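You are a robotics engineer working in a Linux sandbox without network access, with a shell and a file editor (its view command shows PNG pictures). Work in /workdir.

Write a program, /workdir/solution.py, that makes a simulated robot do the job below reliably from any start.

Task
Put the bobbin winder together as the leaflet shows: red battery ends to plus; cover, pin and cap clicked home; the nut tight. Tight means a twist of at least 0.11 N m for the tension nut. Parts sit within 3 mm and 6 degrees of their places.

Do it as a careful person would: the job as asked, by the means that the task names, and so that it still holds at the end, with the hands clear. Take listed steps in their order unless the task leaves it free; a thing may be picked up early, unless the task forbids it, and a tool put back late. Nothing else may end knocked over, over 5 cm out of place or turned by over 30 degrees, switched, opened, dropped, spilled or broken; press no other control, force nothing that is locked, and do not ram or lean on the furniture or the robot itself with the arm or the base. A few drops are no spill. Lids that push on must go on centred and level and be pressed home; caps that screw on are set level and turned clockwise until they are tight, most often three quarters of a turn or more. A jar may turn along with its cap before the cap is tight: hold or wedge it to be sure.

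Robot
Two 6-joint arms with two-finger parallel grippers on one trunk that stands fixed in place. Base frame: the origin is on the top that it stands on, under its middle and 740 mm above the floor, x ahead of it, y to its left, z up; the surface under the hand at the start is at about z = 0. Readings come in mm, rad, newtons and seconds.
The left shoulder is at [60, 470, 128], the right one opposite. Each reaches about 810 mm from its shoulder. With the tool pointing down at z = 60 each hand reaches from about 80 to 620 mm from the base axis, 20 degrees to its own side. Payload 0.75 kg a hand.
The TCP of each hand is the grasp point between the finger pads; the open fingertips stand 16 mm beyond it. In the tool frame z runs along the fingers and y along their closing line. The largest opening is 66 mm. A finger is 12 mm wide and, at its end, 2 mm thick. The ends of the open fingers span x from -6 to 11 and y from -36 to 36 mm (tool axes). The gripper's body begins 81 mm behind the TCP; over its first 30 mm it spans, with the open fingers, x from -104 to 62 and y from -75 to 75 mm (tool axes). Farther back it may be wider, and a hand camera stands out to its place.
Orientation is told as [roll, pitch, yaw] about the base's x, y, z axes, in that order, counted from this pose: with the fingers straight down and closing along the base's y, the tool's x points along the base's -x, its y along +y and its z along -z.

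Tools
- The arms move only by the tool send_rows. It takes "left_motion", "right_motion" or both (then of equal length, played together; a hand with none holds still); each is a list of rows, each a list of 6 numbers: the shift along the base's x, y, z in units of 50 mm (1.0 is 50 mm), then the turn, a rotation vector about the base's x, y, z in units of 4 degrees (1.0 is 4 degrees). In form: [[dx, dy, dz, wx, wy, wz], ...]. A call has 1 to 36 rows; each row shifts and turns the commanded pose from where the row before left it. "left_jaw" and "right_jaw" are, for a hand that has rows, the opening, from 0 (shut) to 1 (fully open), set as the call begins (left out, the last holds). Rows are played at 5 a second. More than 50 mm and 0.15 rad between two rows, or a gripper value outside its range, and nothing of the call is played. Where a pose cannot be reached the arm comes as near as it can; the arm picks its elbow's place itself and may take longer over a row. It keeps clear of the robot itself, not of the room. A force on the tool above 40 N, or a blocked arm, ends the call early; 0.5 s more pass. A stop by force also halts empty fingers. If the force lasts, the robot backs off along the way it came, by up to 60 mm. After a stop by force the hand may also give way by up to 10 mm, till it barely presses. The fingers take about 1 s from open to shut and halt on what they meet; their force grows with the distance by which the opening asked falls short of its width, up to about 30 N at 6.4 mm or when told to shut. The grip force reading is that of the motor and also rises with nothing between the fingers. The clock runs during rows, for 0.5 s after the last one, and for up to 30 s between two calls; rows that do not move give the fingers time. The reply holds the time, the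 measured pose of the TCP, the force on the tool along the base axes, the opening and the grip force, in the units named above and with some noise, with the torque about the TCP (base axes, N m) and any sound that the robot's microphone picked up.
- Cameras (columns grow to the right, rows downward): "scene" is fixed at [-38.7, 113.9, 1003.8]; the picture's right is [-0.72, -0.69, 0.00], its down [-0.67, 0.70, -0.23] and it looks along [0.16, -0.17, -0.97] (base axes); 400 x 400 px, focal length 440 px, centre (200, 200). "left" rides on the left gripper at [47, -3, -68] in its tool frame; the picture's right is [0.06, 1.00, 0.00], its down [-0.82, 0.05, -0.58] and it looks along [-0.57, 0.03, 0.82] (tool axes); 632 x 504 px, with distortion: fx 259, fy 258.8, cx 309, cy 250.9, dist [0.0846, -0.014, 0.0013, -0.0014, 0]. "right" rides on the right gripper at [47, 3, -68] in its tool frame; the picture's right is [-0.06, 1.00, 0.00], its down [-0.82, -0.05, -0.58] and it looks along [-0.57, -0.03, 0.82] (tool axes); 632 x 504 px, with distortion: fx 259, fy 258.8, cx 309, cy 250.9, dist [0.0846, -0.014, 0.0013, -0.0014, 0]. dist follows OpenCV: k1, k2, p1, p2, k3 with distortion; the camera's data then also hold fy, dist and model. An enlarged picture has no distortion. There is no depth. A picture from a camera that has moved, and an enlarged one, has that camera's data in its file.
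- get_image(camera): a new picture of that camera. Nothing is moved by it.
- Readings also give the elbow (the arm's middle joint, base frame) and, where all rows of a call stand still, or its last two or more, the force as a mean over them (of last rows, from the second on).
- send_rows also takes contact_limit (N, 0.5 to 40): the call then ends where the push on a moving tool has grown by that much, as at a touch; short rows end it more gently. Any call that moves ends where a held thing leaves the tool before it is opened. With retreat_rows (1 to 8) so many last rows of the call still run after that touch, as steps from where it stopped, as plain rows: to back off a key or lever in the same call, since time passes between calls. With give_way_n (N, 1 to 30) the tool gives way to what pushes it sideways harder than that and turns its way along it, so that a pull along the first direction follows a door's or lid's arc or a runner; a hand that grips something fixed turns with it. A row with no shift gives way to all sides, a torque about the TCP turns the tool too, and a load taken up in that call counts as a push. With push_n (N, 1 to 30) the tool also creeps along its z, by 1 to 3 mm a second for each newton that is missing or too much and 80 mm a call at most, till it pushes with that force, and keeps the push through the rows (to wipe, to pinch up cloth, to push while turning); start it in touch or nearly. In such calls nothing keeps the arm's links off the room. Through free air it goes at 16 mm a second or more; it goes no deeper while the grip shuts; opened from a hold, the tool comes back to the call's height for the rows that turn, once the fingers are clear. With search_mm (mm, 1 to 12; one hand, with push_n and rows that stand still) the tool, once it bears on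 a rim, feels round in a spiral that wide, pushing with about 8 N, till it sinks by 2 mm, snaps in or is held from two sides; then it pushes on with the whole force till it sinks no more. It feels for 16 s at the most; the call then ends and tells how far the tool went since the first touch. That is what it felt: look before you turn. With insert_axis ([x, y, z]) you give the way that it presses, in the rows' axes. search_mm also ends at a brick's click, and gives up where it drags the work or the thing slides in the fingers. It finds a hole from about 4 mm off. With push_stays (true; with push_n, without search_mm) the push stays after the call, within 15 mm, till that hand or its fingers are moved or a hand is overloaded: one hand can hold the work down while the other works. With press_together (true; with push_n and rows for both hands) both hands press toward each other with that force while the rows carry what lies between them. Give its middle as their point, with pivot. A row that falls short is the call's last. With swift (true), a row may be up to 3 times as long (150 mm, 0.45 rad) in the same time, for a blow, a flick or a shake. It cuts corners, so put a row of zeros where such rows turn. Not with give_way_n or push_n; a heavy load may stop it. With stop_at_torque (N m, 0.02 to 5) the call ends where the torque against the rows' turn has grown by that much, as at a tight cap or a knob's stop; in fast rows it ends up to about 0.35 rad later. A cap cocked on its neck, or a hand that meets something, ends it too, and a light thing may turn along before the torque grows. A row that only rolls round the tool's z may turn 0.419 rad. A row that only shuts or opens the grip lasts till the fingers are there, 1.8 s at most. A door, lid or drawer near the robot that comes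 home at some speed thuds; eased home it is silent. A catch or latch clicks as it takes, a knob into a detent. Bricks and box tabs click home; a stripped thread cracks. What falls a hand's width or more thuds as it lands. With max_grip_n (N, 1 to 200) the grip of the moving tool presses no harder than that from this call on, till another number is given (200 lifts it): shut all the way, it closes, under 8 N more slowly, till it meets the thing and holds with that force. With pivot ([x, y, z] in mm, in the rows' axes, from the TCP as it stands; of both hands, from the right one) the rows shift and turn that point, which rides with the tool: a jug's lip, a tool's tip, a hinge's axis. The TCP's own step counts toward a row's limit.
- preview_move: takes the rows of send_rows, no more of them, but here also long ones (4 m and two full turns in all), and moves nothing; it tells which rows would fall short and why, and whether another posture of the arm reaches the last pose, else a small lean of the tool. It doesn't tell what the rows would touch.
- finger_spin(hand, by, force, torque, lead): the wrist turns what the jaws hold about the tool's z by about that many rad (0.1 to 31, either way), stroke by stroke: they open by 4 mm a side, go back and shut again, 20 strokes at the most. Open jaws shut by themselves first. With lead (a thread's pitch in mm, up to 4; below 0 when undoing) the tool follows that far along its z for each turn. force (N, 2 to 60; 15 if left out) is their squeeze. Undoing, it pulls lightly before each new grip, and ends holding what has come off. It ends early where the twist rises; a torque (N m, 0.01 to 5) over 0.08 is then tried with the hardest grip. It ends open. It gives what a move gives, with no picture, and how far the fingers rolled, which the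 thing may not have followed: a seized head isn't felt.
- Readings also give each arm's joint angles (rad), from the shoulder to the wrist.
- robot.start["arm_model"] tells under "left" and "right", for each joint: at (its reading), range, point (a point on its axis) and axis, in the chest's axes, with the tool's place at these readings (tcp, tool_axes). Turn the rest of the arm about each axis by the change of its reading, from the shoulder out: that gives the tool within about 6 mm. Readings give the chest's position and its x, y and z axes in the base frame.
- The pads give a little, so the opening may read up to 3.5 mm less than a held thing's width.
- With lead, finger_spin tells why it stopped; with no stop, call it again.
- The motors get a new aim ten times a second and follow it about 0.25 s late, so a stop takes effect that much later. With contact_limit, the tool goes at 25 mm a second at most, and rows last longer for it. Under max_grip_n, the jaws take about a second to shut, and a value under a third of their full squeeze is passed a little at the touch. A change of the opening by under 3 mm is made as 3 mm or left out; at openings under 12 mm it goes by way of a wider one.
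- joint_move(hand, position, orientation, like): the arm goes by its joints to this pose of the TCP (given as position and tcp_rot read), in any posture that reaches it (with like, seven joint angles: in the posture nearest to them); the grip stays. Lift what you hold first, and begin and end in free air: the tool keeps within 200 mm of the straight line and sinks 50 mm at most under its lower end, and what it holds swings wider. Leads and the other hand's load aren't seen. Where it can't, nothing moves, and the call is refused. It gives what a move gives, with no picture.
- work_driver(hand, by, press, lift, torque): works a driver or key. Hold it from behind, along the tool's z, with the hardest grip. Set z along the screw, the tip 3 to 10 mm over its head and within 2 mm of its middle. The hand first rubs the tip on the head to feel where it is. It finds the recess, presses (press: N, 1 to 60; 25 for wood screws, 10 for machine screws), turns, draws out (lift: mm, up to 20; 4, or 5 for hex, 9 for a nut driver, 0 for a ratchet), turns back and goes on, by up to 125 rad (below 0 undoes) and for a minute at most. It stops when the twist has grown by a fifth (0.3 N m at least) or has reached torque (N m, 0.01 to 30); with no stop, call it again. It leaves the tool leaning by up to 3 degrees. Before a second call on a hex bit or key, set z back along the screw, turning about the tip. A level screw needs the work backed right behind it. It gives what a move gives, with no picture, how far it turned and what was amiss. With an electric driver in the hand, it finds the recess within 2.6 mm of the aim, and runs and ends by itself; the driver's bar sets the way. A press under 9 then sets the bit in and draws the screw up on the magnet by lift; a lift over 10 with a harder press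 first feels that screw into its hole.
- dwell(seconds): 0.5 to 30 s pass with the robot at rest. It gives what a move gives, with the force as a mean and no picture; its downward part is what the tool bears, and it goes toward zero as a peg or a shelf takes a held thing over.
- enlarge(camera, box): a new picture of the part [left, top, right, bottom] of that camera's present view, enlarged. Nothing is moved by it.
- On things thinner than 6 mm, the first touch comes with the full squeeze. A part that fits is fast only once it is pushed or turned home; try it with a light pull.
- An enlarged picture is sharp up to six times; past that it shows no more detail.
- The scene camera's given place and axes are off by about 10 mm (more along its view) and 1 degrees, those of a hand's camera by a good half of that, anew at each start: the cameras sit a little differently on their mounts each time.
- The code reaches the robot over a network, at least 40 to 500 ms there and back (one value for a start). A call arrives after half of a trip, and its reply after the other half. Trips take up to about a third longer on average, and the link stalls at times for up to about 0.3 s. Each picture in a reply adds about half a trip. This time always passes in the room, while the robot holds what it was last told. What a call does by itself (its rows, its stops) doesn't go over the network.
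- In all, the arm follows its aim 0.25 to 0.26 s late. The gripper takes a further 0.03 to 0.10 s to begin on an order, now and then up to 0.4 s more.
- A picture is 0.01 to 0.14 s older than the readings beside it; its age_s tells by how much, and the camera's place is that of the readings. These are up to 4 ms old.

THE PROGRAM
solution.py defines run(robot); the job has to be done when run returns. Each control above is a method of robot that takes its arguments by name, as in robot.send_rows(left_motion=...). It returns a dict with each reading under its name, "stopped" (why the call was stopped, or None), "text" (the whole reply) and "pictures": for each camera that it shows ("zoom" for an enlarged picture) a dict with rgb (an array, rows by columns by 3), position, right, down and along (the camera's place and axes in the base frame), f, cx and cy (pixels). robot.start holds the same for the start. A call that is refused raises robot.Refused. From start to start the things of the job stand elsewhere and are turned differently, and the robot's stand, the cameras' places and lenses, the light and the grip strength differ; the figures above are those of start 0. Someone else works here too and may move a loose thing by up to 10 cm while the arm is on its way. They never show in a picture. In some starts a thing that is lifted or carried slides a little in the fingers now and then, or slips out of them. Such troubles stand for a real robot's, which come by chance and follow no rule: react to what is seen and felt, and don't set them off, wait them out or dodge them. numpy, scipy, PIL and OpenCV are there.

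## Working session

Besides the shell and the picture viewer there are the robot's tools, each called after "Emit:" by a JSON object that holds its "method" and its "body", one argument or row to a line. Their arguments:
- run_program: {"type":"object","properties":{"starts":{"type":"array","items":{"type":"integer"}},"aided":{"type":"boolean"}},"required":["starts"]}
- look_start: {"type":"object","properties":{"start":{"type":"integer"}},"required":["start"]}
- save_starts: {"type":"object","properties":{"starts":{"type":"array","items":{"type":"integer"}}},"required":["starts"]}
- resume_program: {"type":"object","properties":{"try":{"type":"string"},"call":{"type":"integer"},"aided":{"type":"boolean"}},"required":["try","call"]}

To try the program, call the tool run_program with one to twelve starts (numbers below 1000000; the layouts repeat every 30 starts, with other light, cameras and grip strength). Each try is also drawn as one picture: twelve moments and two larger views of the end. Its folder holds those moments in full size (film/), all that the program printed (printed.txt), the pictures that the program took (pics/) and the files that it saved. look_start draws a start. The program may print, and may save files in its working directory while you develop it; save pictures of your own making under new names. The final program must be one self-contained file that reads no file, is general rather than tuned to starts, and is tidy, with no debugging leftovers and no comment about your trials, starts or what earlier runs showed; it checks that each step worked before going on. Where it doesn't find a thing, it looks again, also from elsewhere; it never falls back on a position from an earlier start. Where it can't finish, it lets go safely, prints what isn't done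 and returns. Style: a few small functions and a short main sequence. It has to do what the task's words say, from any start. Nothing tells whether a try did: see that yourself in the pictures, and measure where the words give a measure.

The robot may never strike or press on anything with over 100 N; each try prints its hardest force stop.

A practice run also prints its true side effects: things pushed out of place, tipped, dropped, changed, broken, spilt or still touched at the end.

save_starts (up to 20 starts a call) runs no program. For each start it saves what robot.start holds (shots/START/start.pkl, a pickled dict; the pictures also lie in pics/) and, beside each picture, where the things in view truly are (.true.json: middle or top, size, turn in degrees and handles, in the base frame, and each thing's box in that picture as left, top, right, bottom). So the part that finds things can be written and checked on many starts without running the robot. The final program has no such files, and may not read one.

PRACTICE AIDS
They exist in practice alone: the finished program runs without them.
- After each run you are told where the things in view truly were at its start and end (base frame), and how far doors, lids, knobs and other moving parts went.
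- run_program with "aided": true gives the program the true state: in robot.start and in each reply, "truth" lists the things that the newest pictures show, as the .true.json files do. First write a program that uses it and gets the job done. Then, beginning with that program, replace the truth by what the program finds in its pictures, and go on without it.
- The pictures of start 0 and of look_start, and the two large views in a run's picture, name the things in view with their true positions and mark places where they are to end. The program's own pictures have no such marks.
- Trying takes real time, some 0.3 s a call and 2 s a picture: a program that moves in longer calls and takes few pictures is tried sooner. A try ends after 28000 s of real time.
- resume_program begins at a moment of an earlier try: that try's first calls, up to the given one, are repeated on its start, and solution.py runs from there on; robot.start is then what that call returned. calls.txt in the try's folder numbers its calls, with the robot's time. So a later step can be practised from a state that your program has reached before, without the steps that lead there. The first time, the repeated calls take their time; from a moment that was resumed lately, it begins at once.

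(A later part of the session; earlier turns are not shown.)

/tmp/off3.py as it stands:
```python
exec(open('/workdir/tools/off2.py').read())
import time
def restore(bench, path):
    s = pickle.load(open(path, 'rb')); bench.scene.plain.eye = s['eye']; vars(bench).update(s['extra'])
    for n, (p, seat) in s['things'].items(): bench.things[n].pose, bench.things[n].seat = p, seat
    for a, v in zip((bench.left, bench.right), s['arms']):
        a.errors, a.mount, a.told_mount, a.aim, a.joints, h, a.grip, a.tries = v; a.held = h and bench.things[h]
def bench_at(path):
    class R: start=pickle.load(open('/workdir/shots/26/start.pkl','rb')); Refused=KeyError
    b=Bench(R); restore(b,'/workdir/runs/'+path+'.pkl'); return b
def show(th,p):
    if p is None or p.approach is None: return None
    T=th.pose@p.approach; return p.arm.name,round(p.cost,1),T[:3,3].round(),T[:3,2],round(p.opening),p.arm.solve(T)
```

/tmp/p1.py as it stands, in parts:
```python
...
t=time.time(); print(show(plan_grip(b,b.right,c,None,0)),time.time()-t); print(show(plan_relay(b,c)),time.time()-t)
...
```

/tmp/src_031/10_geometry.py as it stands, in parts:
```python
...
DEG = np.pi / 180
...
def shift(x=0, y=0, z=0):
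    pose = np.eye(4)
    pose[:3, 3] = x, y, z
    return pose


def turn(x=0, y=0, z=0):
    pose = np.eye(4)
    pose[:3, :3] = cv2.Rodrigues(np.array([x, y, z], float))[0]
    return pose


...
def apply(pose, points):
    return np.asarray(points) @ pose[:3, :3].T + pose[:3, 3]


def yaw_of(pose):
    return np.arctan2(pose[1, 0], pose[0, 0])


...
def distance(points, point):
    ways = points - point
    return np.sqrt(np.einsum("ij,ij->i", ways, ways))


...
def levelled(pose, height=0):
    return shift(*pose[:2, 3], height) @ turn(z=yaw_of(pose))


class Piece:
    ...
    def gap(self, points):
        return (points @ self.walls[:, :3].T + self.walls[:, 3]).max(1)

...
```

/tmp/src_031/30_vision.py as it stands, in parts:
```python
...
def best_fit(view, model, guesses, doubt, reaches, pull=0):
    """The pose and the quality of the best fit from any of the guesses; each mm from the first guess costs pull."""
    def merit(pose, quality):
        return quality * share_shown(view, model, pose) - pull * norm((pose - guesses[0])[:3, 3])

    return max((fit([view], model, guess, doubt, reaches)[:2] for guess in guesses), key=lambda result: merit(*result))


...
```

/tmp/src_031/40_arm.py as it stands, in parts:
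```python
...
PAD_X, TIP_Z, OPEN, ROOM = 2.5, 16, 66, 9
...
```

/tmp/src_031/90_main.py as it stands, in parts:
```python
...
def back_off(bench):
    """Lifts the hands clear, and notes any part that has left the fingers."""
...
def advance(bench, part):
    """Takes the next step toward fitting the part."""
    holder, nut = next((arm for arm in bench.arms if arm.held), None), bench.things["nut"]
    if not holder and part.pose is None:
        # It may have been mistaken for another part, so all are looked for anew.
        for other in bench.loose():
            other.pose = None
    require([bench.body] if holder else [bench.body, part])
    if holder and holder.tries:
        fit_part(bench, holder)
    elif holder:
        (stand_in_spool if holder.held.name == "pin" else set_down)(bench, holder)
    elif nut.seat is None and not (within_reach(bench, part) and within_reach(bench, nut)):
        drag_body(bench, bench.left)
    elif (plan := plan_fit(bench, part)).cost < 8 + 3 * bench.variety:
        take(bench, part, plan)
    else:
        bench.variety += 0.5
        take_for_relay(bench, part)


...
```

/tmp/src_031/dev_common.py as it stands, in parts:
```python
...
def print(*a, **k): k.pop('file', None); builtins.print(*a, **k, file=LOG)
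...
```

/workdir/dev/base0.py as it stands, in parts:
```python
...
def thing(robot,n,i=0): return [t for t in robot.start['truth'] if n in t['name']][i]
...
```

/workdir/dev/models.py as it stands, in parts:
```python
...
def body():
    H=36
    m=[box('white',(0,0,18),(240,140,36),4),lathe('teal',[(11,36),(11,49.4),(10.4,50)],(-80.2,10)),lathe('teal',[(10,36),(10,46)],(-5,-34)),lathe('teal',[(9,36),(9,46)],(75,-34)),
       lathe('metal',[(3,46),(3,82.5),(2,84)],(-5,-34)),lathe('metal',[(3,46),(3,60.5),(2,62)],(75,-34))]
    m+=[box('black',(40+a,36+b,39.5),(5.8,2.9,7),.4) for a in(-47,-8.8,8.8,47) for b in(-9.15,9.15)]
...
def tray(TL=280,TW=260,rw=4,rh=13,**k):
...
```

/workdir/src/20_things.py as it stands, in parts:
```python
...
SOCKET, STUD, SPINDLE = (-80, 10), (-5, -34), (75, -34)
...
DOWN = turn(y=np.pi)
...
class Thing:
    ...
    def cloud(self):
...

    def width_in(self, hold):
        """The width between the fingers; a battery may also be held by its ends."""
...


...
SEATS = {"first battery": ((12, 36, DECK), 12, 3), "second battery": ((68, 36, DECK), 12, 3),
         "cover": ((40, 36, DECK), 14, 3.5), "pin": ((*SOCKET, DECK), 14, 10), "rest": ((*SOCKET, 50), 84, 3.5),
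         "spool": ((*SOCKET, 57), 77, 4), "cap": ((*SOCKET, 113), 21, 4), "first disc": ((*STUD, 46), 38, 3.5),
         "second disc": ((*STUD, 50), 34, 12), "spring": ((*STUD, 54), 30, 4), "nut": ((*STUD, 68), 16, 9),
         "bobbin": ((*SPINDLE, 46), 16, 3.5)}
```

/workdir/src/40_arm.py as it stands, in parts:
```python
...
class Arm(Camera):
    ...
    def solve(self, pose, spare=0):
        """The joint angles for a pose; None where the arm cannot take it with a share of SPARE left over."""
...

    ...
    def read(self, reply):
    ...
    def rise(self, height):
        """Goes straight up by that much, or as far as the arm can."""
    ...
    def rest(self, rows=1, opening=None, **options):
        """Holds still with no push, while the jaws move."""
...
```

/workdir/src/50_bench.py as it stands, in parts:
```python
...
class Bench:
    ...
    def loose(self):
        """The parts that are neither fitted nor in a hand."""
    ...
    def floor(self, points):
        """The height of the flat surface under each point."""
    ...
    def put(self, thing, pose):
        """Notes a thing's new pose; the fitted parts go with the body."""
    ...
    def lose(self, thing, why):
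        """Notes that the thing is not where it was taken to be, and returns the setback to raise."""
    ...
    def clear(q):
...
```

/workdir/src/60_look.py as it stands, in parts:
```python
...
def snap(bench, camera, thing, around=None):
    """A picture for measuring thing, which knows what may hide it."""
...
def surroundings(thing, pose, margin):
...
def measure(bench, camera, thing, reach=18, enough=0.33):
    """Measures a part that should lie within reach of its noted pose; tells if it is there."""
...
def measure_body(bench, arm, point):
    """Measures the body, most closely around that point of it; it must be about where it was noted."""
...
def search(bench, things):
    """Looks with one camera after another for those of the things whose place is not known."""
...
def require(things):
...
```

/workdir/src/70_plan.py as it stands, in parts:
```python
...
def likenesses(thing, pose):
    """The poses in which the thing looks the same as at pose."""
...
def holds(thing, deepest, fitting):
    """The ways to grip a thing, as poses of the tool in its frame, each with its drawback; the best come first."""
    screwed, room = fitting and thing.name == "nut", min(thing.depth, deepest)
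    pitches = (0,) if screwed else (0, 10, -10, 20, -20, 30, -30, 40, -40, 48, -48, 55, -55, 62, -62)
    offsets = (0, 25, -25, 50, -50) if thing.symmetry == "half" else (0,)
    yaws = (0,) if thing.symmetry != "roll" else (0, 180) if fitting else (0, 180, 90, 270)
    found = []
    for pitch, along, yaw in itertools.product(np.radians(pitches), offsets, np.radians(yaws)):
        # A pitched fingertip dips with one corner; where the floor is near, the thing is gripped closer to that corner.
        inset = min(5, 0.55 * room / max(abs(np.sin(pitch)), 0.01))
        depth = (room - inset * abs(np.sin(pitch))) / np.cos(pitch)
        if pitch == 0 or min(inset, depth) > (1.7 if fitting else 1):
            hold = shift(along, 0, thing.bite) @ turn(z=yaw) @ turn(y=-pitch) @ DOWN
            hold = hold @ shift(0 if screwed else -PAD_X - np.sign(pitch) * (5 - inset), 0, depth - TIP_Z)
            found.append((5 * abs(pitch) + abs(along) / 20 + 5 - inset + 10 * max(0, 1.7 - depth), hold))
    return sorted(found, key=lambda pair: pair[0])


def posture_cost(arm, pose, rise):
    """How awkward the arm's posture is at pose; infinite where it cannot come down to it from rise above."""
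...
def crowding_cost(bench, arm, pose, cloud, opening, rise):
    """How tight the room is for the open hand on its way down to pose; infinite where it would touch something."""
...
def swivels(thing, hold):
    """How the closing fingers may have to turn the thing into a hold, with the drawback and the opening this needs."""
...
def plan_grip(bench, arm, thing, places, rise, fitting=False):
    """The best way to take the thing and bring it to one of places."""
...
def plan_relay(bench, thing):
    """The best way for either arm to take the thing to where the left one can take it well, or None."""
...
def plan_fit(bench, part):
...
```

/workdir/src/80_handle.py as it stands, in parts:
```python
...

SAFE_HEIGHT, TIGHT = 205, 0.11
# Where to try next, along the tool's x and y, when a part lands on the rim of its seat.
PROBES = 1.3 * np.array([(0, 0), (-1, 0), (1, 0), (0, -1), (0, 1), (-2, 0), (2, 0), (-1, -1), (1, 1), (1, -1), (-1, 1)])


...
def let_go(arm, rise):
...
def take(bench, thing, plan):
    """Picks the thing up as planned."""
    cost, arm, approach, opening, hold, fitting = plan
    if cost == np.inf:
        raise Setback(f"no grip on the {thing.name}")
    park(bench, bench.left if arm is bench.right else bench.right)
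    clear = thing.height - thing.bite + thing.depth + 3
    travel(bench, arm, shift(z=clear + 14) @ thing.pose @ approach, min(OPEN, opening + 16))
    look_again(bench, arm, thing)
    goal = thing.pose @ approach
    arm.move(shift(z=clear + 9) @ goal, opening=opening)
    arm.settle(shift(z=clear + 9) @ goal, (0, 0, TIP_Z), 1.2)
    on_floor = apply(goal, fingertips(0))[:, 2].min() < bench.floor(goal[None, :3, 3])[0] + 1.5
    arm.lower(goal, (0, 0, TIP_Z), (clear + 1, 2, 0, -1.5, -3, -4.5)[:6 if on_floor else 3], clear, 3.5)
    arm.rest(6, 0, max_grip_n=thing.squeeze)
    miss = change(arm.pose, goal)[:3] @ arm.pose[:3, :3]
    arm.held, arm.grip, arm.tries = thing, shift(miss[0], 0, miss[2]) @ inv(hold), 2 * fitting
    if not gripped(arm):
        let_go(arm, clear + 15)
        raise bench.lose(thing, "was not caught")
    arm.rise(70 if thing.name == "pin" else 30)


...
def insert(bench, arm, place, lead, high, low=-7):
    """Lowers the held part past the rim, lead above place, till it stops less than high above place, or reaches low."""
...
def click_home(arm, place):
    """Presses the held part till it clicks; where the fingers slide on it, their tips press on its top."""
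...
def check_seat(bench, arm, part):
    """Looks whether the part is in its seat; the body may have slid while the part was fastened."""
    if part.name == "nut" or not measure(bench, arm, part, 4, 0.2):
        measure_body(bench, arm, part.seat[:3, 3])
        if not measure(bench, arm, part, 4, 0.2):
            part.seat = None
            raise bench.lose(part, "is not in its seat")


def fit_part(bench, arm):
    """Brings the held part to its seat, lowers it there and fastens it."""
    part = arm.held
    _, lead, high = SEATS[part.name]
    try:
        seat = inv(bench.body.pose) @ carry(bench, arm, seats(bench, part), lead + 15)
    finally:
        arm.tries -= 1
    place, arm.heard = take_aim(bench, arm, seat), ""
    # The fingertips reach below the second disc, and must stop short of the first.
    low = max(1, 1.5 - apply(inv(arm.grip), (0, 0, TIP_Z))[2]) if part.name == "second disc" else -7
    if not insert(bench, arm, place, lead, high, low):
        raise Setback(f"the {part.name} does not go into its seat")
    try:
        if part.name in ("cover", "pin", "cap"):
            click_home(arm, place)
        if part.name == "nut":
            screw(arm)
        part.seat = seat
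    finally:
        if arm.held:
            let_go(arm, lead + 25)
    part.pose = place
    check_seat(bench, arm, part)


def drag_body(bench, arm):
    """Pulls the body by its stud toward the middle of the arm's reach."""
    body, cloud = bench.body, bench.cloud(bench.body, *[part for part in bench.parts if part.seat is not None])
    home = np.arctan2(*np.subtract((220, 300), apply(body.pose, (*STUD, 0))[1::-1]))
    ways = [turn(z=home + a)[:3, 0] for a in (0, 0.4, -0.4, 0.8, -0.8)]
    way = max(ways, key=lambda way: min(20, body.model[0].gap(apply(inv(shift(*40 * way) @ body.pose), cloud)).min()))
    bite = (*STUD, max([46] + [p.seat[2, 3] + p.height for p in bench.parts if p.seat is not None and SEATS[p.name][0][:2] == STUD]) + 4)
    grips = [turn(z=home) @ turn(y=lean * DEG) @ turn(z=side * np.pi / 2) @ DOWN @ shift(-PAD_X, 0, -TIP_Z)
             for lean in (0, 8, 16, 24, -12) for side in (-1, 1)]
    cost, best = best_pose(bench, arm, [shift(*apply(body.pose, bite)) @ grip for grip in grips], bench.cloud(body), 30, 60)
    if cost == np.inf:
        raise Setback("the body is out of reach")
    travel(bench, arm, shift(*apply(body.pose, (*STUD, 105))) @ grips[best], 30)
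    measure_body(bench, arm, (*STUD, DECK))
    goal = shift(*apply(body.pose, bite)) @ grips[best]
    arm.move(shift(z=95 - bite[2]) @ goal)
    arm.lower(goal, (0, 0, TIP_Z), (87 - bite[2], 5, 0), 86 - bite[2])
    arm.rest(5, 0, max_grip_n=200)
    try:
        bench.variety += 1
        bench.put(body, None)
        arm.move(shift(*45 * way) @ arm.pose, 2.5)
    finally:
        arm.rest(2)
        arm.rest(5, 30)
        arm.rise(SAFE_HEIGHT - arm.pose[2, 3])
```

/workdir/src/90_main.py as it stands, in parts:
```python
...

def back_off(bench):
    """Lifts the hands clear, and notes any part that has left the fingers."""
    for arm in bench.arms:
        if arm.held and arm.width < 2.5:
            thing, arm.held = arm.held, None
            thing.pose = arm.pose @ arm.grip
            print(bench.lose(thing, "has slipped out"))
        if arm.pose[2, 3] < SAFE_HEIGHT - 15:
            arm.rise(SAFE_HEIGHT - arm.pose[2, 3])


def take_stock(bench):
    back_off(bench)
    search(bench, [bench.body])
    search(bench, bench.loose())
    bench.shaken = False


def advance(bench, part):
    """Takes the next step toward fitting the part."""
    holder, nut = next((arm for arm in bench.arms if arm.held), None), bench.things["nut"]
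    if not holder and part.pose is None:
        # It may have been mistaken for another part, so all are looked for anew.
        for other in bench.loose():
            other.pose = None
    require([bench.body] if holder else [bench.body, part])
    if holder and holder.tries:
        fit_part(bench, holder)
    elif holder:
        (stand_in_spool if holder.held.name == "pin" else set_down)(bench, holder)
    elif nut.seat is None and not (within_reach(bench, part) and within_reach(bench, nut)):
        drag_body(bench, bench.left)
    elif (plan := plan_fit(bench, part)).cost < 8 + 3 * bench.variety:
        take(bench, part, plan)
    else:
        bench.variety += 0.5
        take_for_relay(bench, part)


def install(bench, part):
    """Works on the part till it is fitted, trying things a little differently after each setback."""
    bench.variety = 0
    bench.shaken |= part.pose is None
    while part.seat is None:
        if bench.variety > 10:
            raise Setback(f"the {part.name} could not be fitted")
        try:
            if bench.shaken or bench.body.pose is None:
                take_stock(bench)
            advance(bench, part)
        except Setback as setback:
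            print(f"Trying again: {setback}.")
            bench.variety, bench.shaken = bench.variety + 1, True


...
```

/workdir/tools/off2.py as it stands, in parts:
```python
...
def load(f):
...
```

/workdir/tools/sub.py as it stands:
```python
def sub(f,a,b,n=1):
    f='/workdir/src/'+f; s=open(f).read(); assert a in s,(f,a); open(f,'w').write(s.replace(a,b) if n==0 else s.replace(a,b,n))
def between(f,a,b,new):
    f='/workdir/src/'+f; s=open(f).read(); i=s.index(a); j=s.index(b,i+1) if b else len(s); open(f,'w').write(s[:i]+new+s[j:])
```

```bash
cd /workdir && python - <<'E'
import sys; sys.path.insert(0,'tools')
from sub import *
sub('20_things.py','''"bobbin": ((*SPINDLE, 46), 16, 3.5)}
''','''"bobbin": ((*SPINDLE, 46), 16, 3.5)}
CLICKED, SCREWED = ("cover", "pin", "cap"), ("nut",)
''')
sub('80_handle.py','''        if part.name in ("cover", "pin", "cap"):
            click_home(arm, place)
        if part.name == "nut":
''','''        if part.name in CLICKED:
            click_home(arm, place)
        if part.name in SCREWED:
''')
sub('80_handle.py','''    if part.name == "nut" or not measure(''','''    if part.name in SCREWED or not measure(''')
sub('70_plan.py','fitting and thing.name == "nut", min(','fitting and thing.name in SCREWED, min(')
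sub('80_handle.py','''SAFE_HEIGHT, TIGHT = 205, 0.11
''','''SAFE_HEIGHT, TIGHT = 205, 0.11
# How often a part is offered to its seat before it is gripped anew; a disc soon tilts, and the pin is hard to put down.
TRIES = {"first disc": 1, "second disc": 1, "pin": 4}
''')
sub('80_handle.py','''    arm.held, arm.grip, arm.tries = thing, shift(miss[0], 0, miss[2]) @ inv(hold), 2 * fitting
''','''    arm.held, arm.grip = thing, shift(miss[0], 0, miss[2]) @ inv(hold)
    arm.tries = TRIES.get(thing.name, 2) if fitting else 0
''')
sub('80_handle.py','''def drag_body(''','''def look_in_seat(bench, arm, part):
    """Looks whether a part that has left the fingers fell into its seat, where it may still need fastening."""
    point, _, high = SEATS[part.name]
    measure_body(bench, arm, point)
    place = bench.body.pose @ shift(*point)
    view = snap(bench, arm, part, surroundings(part, place, 9))
    guesses = [shift(z=height) @ place for height in (0, -4, 4, 8)]
    pose, quality = best_fit(view, part.model, guesses, (0.7, 0.7, 3, 0.01, 0.01, 0.01), (5, 3, 2))
    if quality > 0.45 and -3.2 < (pose - place)[2, 3] < high + 2:
        part.pose, part.seat = pose, None if part.name in CLICKED + SCREWED else shift(*point)


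def check_grip(bench, arm):
    """Opens a hand that has lost its part, as it may have shut on a post instead."""
    part = arm.held
    with suppress(Setback):
        arm.rest(4)
    if arm.width < part.width_in(inv(arm.grip)) - 4.5:
        point, lead, _ = SEATS[part.name]
        let_go(arm, max(0, point[2] + lead + 25 - (arm.pose @ arm.grip)[2, 3]))
        over_seat = bench.body.pose is not None and norm((part.pose - bench.body.pose @ shift(*point))[:2, 3]) < 40
        print(f"Trying again: {bench.lose(part, 'has slipped out')}.")
        if over_seat:
            look_in_seat(bench, arm, part)


def drag_body(''')
between('90_main.py','def back_off','def advance','''def back_off(bench):
    """Lifts the hands clear."""
    for arm in bench.arms:
        if arm.held:
            check_grip(bench, arm)
        if arm.pose[2, 3] < SAFE_HEIGHT - 15:
            arm.rise(SAFE_HEIGHT - arm.pose[2, 3])


def take_stock(bench):
    """Searches for what is lost; where a part keeps being missed, the body's place is in doubt too."""
    back_off(bench)
    if any(part.pose is None and len(part.missed) > 1 for part in bench.loose()):
        bench.put(bench.body, None)
    search(bench, [bench.body])
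    search(bench, bench.loose())
    bench.shaken = False


''')
sub('90_main.py','''            if bench.shaken or bench.body.pose is None:
                take_stock(bench)
            advance(bench, part)
''','''            if bench.shaken or bench.body.pose is None:
                take_stock(bench)
            else:
                advance(bench, part)
''')
E
sed -n '/^def install/,/^def clear_hands/p' src/90_main.py
```

```text
def install(bench, part):
    """Works on the part till it is fitted, trying things a little differently after each setback."""
    bench.variety = 0
    bench.shaken |= part.pose is None
    while part.seat is None:
        if bench.variety > 10:
            raise Setback(f"the {part.name} could not be fitted")
        try:
            if bench.shaken or bench.body.pose is None:
                take_stock(bench)
            else:
                advance(bench, part)
        except Setback as setback:
            print(f"Trying again: {setback}.")
            bench.variety, bench.shaken = bench.variety + 1, True


def clear_hands(bench):
```

```bash
cd /workdir && python - <<'E'
import sys; sys.path.insert(0,'tools')
from sub import *
sub('90_main.py','''    search(bench, [bench.body])
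    search(bench, bench.loose())
''','''    search(bench, [bench.body])
    require([bench.body])
    search(bench, bench.loose())
''')
sub('90_main.py','''            other.pose = None
    require([bench.body] if holder else [bench.body, part])
''','''            other.pose = None
        require([part])
''')
E
cat > /tmp/mc.py <<'E'
exec(open('/workdir/tools/off3.py').read())
import os,collections
rng=np.random.default_rng(int(sys.argv[1])); seen={}
for run in sorted(glob.glob('/workdir/runs/0[23][0189]_*')):
    k=int(run.split('start')[1])%30; s=sorted(glob.glob(run+'/s0*.pkl'))
    if s and int(run.split('/')[-1][:3])>=28: seen[k]=s[0][len('/workdir/runs/'):-4]
tot=collections.Counter(); bad=collections.Counter(); t0=time.time()
for k in sorted(seen)[int(sys.argv[1])::2]:
    b=bench_at(seen[k]); names=list(SEATS)
    for i,part in enumerate(b.parts):
        if part.pose is None or part.name=='pin': continue
        old=part.pose; cloud=b.cloud(part)
        for _ in range(4):
            for _ in range(50):
                a=rng.uniform(0,7); r=rng.uniform(50,100); xy=old[:2,3]+r*np.array([np.cos(a),np.sin(a)])
                z=b.floor(np.array([[*xy,0]]))[0]; P=shift(*xy,z)@turn(z=yaw_of(old)+rng.uniform(-.5,.5))
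                pts=apply(P,part.corners)
                if z>10 or (b.floor(pts)!=z).any(): continue
                loc=apply(inv(P),cloud[(cloud[:,2]>z+.5)&(distance(cloud,P[:3,3])<90)])
                if len(loc) and min(p.gap(loc).min() for p in part.model)<3: continue
                break
            else: continue
            part.pose=P; tot[part.name]+=1
            if P[0,3]<150 or P[0,3]>450 or P[1,3]<-300 or part.name=='cover':
                c=[plan_grip(b,arm,part,None,0).cost for arm in (b.right,b.left)]
                if min(c)==np.inf:
                    bad[part.name]+=1; print('layout',k,part.name,old[:2,3].round(),'->',P[:3,3].round(),flush=True)
        part.pose=old
        # earlier parts are gone by the time a later one is fetched
        part.pose=None
print(tot,bad,time.time()-t0)
E
(timeout 560 python /tmp/mc.py 0 > /tmp/mc0.txt 2>&1 &) ; timeout 560 python /tmp/mc.py 1 > /tmp/mc1.txt 2>&1; sleep 5; cat /tmp/mc0.txt /tmp/mc1.txt
```

```text
layout 0 second battery [ 98. -51.] -> [ 26. -77.   0.]
layout 0 cover [ 123. -192.] -> [  34. -157.    0.]
layout 0 cover [ 123. -192.] -> [  35. -212.    0.]
layout 0 cap [ 106. -300.] -> [  50. -370.    0.]
layout 4 second battery [104. -99.] -> [ 51. -97.   0.]
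layout 6 rest [ 377. -162.] -> [ 475. -158.    0.]
layout 8 second battery [109. -52.] -> [24.  0.  0.]
layout 8 cover [ 133. -193.] -> [  46. -198.    0.]
layout 14 spool [-26. -96.] -> [-115. -113.    0.]
layout 14 spool [-26. -96.] -> [-101. -154.    0.]
layout 14 spool [-26. -96.] -> [-87. -67.   0.]
layout 16 second battery [ 98. -56.] -> [  44. -124.    0.]
layout 16 cap [  22. -167.] -> [-25. -90.   0.]
layout 16 cap [  22. -167.] -> [ -55. -147.    0.]
layout 22 second battery [155. -50.] -> [ 94. -39.   0.]
Counter({'first battery': 60, 'second battery': 60, 'spool': 60, 'cap': 60, 'first disc': 60, 'second disc': 60, 'spring': 60, 'nut': 60, 'bobbin': 60, 'rest': 57, 'cover': 55}) Counter({'second battery': 5, 'cover': 3, 'cap': 3, 'spool': 3, 'rest': 1}) 74.07945322990417
layout 1 spool [  14. -221.] -> [ -67. -237.    0.]
layout 7 cover [ 125. -193.] -> [  37. -197.    0.]
layout 9 first battery [157. -50.] -> [147. -99.   8.]
layout 9 cover [ 133. -191.] -> [  34. -197.    0.]
layout 13 spool [   9. -110.] -> [ -82. -135.    0.]
layout 13 spool [   9. -110.] -> [ -76. -114.    0.]
layout 13 spool [   9. -110.] -> [ -79. -107.    0.]
layout 15 second battery [105. -76.] -> [69.  4.  0.]
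layout 17 spool [ 562. -233.] -> [ 660. -234.    0.]
layout 21 cover [ 112. -188.] -> [  30. -149.    0.]
layout 25 second battery [ 109. -102.] -> [  48. -112.    0.]
layout 27 second battery [108. -51.] -> [ 17. -17.   0.]
layout 27 second battery [108. -51.] -> [ 29. -13.   0.]
Counter({'first battery': 60, 'second battery': 60, 'spool': 60, 'cap': 60, 'first disc': 60, 'second disc': 60, 'spring': 60, 'nut': 60, 'bobbin': 60, 'cover': 56, 'rest': 55}) Counter({'spool': 5, 'second battery': 4, 'cover': 3, 'first battery': 1}) 87.84161829948425
```

```bash
cd /workdir && ls runs/031_start76/s0[45]*.pkl && cat > /tmp/h3.py <<'E'
exec(open('/workdir/tools/off3.py').read())
b=bench_at('031_start76/s0507'); cap=b.things['cap']; print(cap.pose[:3,3], b.tray.pose[:3,3], b.right.errors)
for arm in b.arms: print(show(cap,plan_grip(b,arm,cap,None,0)))
cap.pose=levelled(cap.pose)
arm=b.right; cloud=b.cloud(cap)
for d,h in holds(cap,11,False):
    ok=[(i*15,round(posture_cost(arm,l@h,31),1),round(crowding_cost(b,arm,l@h,cloud,26.4,31),1)) for i,l in enumerate(likenesses(cap,cap.pose)) if arm.solve(l@h) is not None]
    print(round(np.degrees(np.arctan2(h[0,2],-h[2,2]))),ok)
E
python /tmp/h3.py
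```

```text
runs/031_start76/s0405.pkl
runs/031_start76/s0414.pkl
runs/031_start76/s0453.pkl
runs/031_start76/s0485.pkl
runs/031_start76/s0507.pkl
runs/031_start76/s0529.pkl
runs/031_start76/s0551.pkl
[-23.52 -95.25   0.34] [ 193.57 -139.87    0.  ] [-0.   -0.    0.    0.04  0.03 -0.01  0.75  0.03 -0.05 -0.   -0.01 -0.  ]
None
None
0 []
10 []
-10 []
20 []
-20 []
30 []
-30 []
40 []
-40 []
48 []
-48 []
55 [(165, inf, inf)]
-55 [(0, inf, inf), (345, np.float64(2.9), inf)]
62 [(150, np.float64(3.6), inf), (165, np.float64(3.6), inf), (180, np.float64(3.6), inf)]
-62 [(0, np.float64(3.3), inf), (330, np.float64(3.3), inf), (345, np.float64(3.3), inf)]
```

```bash
cd /workdir && sed -i "s|bad\[part.name\]+=1; print|bad[part.name]+=1; pickle.dump((seen[k],part.name,P),open(f'/tmp/bad_{k}_{i}_{bad[part.name]}.pkl','wb')); print|" /tmp/mc.py && rm -f /tmp/bad_*; (timeout 560 python /tmp/mc.py 0 > /tmp/mc0.txt 2>&1 &) ; timeout 560 python /tmp/mc.py 1 > /tmp/mc1.txt 2>&1; sleep 5; cat > /tmp/h4.py <<'E'
exec(open('/workdir/tools/off3.py').read())
for f in sorted(glob.glob('/tmp/bad_*')):
    path,name,P=pickle.load(open(f,'rb')); b=bench_at(path); t=b.things[name]
    for p in b.parts:
        if p is t: break
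        p.pose=None
    t.pose=P; t0=time.time()
    r=[show(t,plan_grip(b,arm,t,None,0)) for arm in b.arms]
    n=sum(posture_cost(arm,l@s@h,t.height+15)<np.inf for arm in b.arms for d,h in holds(t,t.bite,False) for e,s,o in swivels(t,h) for l in likenesses(t,P))
    print(f[9:],name,P[:3,3].round(),round(np.degrees(yaw_of(P))),'postures',n,[x and x[:2] for x in r],round(time.time()-t0,1))
E
python /tmp/h4.py
```

```text
0_1_1.pkl second battery [ 26. -77.   0.] -74 postures 202 [None, None] 2.2
0_2_1.pkl cover [  34. -157.    0.] -86 postures 171 [None, None] 2.0
0_2_2.pkl cover [  35. -212.    0.] -84 postures 132 [None, None] 2.1
0_6_1.pkl cap [  50. -370.    0.] -129 postures 27 [None, None] 0.6
13_5_2.pkl spool [ -82. -135.    0.] 18 postures 0 [None, None] 0.6
13_5_3.pkl spool [ -76. -114.    0.] 17 postures 0 [None, None] 0.6
13_5_4.pkl spool [ -79. -107.    0.] 26 postures 0 [None, None] 0.6
14_5_1.pkl spool [-115. -113.    0.] 21 postures 0 [None, None] 0.6
14_5_2.pkl spool [-101. -154.    0.] 2 postures 0 [None, None] 0.6
14_5_3.pkl spool [-87. -67.   0.] 23 postures 0 [None, None] 0.6
15_1_1.pkl second battery [69.  4.  0.] -78 postures 333 [None, None] 2.2
16_1_4.pkl second battery [  44. -124.    0.] -99 postures 191 [None, None] 1.6
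16_6_2.pkl cap [-25. -90.   0.] -171 postures 4 [None, None] 0.5
16_6_3.pkl cap [ -55. -147.    0.] -163 postures 0 [None, None] 0.5
17_5_5.pkl spool [ 660. -234.    0.] 7 postures 63 [None, None] 0.6
1_5_1.pkl spool [ -67. -237.    0.] -7 postures 2 [None, None] 0.6
21_2_3.pkl cover [  30. -149.    0.] -99 postures 126 [None, None] 2.1
22_1_5.pkl second battery [ 94. -39.   0.] -66 postures 430 [None, None] 2.3
25_1_2.pkl second battery [  48. -112.    0.] -108 postures 203 [None, None] 1.6
27_1_3.pkl second battery [ 17. -17.   0.] -117 postures 104 [None, None] 1.4
27_1_4.pkl second battery [ 29. -13.   0.] -112 postures 128 [None, None] 1.5
4_1_2.pkl second battery [ 51. -97.   0.] -99 postures 199 [None, None] 1.7
6_4_1.pkl rest [ 475. -158.    0.] -94 postures 234 [None, None] 1.4
7_2_1.pkl cover [  37. -197.    0.] -85 postures 181 [None, None] 2.1
8_1_3.pkl second battery [24.  0.  0.] -71 postures 159 [None, None] 1.6
8_2_3.pkl cover [  46. -198.    0.] -89 postures 186 [None, None] 1.9
9_0_1.pkl first battery [147. -99.   8.] -80 postures 521 [None, None] 3.0
9_2_2.pkl cover [  34. -197.    0.] -93 postures 153 [None, None] 2.2
```

```bash
cd /workdir && cp src/70_plan.py /tmp/70_before.py && python - <<'E'
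import sys; sys.path.insert(0,'tools')
from sub import *
between('70_plan.py','def holds(','def posture_cost','''def holds(thing, deepest, fitting):
    """The ways to grip a thing, as poses of the tool in its frame, each with its drawback; the best come first."""
    screwed = fitting and thing.name in SCREWED
    pitches = (0,) if screwed else (0, 10, -10, 20, -20, 30, -30, 40, -40, 48, -48, 55, -55, 62, -62)
    offsets = (0, 25, -25, 50, -50) if thing.symmetry == "half" else (0,)
    yaws = (0,) if thing.symmetry != "roll" else (0, 180) if fitting else (0, 180, 90, 270)
    bites = [(0, thing.bite, min(thing.depth, deepest), yaw) for yaw in yaws]
    # As a last resort upright walls are gripped just under their top, which keeps the hand higher.
    bites += [(8, thing.height - 2, 3.5, yaw) for yaw in yaws[2:] or yaws if not fitting and thing.height > 10]
    found = []
    for pitch, along, (drawback, bite, room, yaw) in itertools.product(np.radians(pitches), offsets, bites):
        # A pitched fingertip dips with one corner; where the floor is near, the thing is gripped closer to that corner.
        inset = min(5, 0.55 * room / max(abs(np.sin(pitch)), 0.01))
        depth = (room - inset * abs(np.sin(pitch))) / np.cos(pitch)
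        if pitch == 0 or min(inset, depth) > (1.7 if fitting else 1):
            hold = shift(along, 0, bite) @ turn(z=yaw * DEG) @ turn(y=-pitch) @ DOWN
            hold = hold @ shift(0 if screwed else -PAD_X - np.sign(pitch) * (5 - inset), 0, depth - TIP_Z)
            found.append((drawback + 5 * abs(pitch) + abs(along) / 20 + 5 - inset + 10 * max(0, 1.7 - depth), hold))
    return sorted(found, key=lambda pair: pair[0])


''')
E
python /tmp/h4.py
```

```text
0_1_1.pkl second battery [ 26. -77.   0.] -74 postures 381 [None, None] 3.2
0_2_1.pkl cover [  34. -157.    0.] -86 postures 339 [None, ('right', np.float64(26.2))] 3.0
0_2_2.pkl cover [  35. -212.    0.] -84 postures 261 [None, ('right', np.float64(27.6))] 3.2
0_6_1.pkl cap [  50. -370.    0.] -129 postures 53 [None, None] 0.7
13_5_2.pkl spool [ -82. -135.    0.] 18 postures 0 [None, None] 0.7
13_5_3.pkl spool [ -76. -114.    0.] 17 postures 0 [None, None] 0.6
13_5_4.pkl spool [ -79. -107.    0.] 26 postures 0 [None, None] 0.7
14_5_1.pkl spool [-115. -113.    0.] 21 postures 0 [None, None] 0.7
14_5_2.pkl spool [-101. -154.    0.] 2 postures 0 [None, None] 0.7
14_5_3.pkl spool [-87. -67.   0.] 23 postures 0 [None, None] 0.7
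15_1_1.pkl second battery [69.  4.  0.] -78 postures 586 [('left', np.float64(13.7)), ('right', np.float64(16.8))] 2.7
16_1_4.pkl second battery [  44. -124.    0.] -99 postures 343 [None, None] 2.2
16_6_2.pkl cap [-25. -90.   0.] -171 postures 8 [None, None] 0.6
16_6_3.pkl cap [ -55. -147.    0.] -163 postures 0 [None, None] 0.6
17_5_5.pkl spool [ 660. -234.    0.] 7 postures 128 [None, ('right', np.float64(20.3))] 0.8
1_5_1.pkl spool [ -67. -237.    0.] -7 postures 4 [None, ('right', np.float64(20.2))] 0.7
21_2_3.pkl cover [  30. -149.    0.] -99 postures 258 [None, ('right', np.float64(29.3))] 3.3
22_1_5.pkl second battery [ 94. -39.   0.] -66 postures 722 [('left', np.float64(18.7)), ('right', np.float64(16.7))] 3.5
25_1_2.pkl second battery [  48. -112.    0.] -108 postures 360 [None, ('right', np.float64(16.9))] 2.2
27_1_3.pkl second battery [ 17. -17.   0.] -117 postures 202 [None, None] 1.8
27_1_4.pkl second battery [ 29. -13.   0.] -112 postures 241 [None, None] 2.0
4_1_2.pkl second battery [ 51. -97.   0.] -99 postures 359 [None, ('right', np.float64(19.9))] 2.3
6_4_1.pkl rest [ 475. -158.    0.] -94 postures 234 [None, None] 1.3
7_2_1.pkl cover [  37. -197.    0.] -85 postures 356 [None, ('right', np.float64(26.3))] 3.0
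8_1_3.pkl second battery [24.  0.  0.] -71 postures 301 [None, None] 2.1
8_2_3.pkl cover [  46. -198.    0.] -89 postures 370 [None, ('right', np.float64(26.3))] 2.8
9_0_1.pkl first battery [147. -99.   8.] -80 postures 793 [('left', np.float64(15.4)), ('right', np.float64(14.3))] 3.8
9_2_2.pkl cover [  34. -197.    0.] -93 postures 301 [None, ('right', np.float64(29.8))] 3.4
```

```bash
cd /workdir && cat > /tmp/h5.py <<'E'
import sys
code=open('/workdir/tools/off3.py').read()
if sys.argv[1]=='old': code=code.replace("exec(open('/workdir/tools/off2.py').read())","exec(open('/workdir/tools/off2.py').read().replace('/workdir/src/','/tmp/src_031/'))")
exec(code)
for run in ('031_start76','031_start86','031_start73'):
    for s in sorted(glob.glob(f'/workdir/runs/{run}/s0*.pkl')):
        b=bench_at(s[len('/workdir/runs/'):-4])
        part=next((p for p in b.parts if p.seat is None),None)
        if b.left.held or b.right.held or part is None or part.pose is None or b.body.pose is None: continue
        t0=time.time(); p=plan_fit(b,part); kind='fit'
        if p.cost>8+3*b.variety and part.name!='pin': p=plan_relay(b,part); kind='relay'
        r=show(part,p)
        print(run[-2:],s[-8:-4],part.name,kind,r and (r[0],float(r[1]),int(np.degrees(np.arccos(min(1,-r[3][2]))))),f'{time.time()-t0:.0f}s')
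E
python /tmp/h5.py old > /tmp/o.txt & python /tmp/h5.py new > /tmp/n.txt; wait; paste /tmp/o.txt /tmp/n.txt | awk -F'\t' '{a=$1;b=$2; sub(/ [0-9]+s$/,"",a); sub(/ [0-9]+s$/,"",b); if(a!=b) print $1 " || " $2}'; wc -l /tmp/n.txt; awk '{s+=$NF} END{print s}' /tmp/o.txt /dev/null; awk '{s+=$NF} END{print s}' /tmp/n.txt
```

```text
76 0260 pin fit None 1s || 76 0260 pin fit ('left', 14.6, 61) 1s
76 0281 pin fit None 1s || 76 0281 pin fit ('left', 16.1, 61) 1s
76 0453 cap relay ('right', 10.2, 44) 2s || 76 0453 cap relay ('right', 9.6, 39) 3s
76 0507 cap relay None 1s || 76 0507 cap relay ('right', 30.6, 56) 2s
86 0512 cover relay ('right', 21.7, 45) 5s || 86 0512 cover relay ('right', 22.6, 40) 9s
51 /tmp/n.txt
89
116
```

```bash
cd /workdir && python - <<'E'
import sys; sys.path.insert(0,'tools')
from sub import *
sub('70_plan.py','''    pitches = (0,) if screwed else (0, 10, -10, 20, -20, 30, -30, 40, -40, 48, -48, 55, -55, 62, -62)
''','''    pitches = (0, 10, -10, 20, -20, 30, -30, 40, -40, 48, -48, 55, -55, 62, -62)[:1 if screwed else 11 if fitting else None]
''')
E
tools/build.sh full && python -m pyflakes solution.py 2>/dev/null | head
```

```text
1807 solution.py
```

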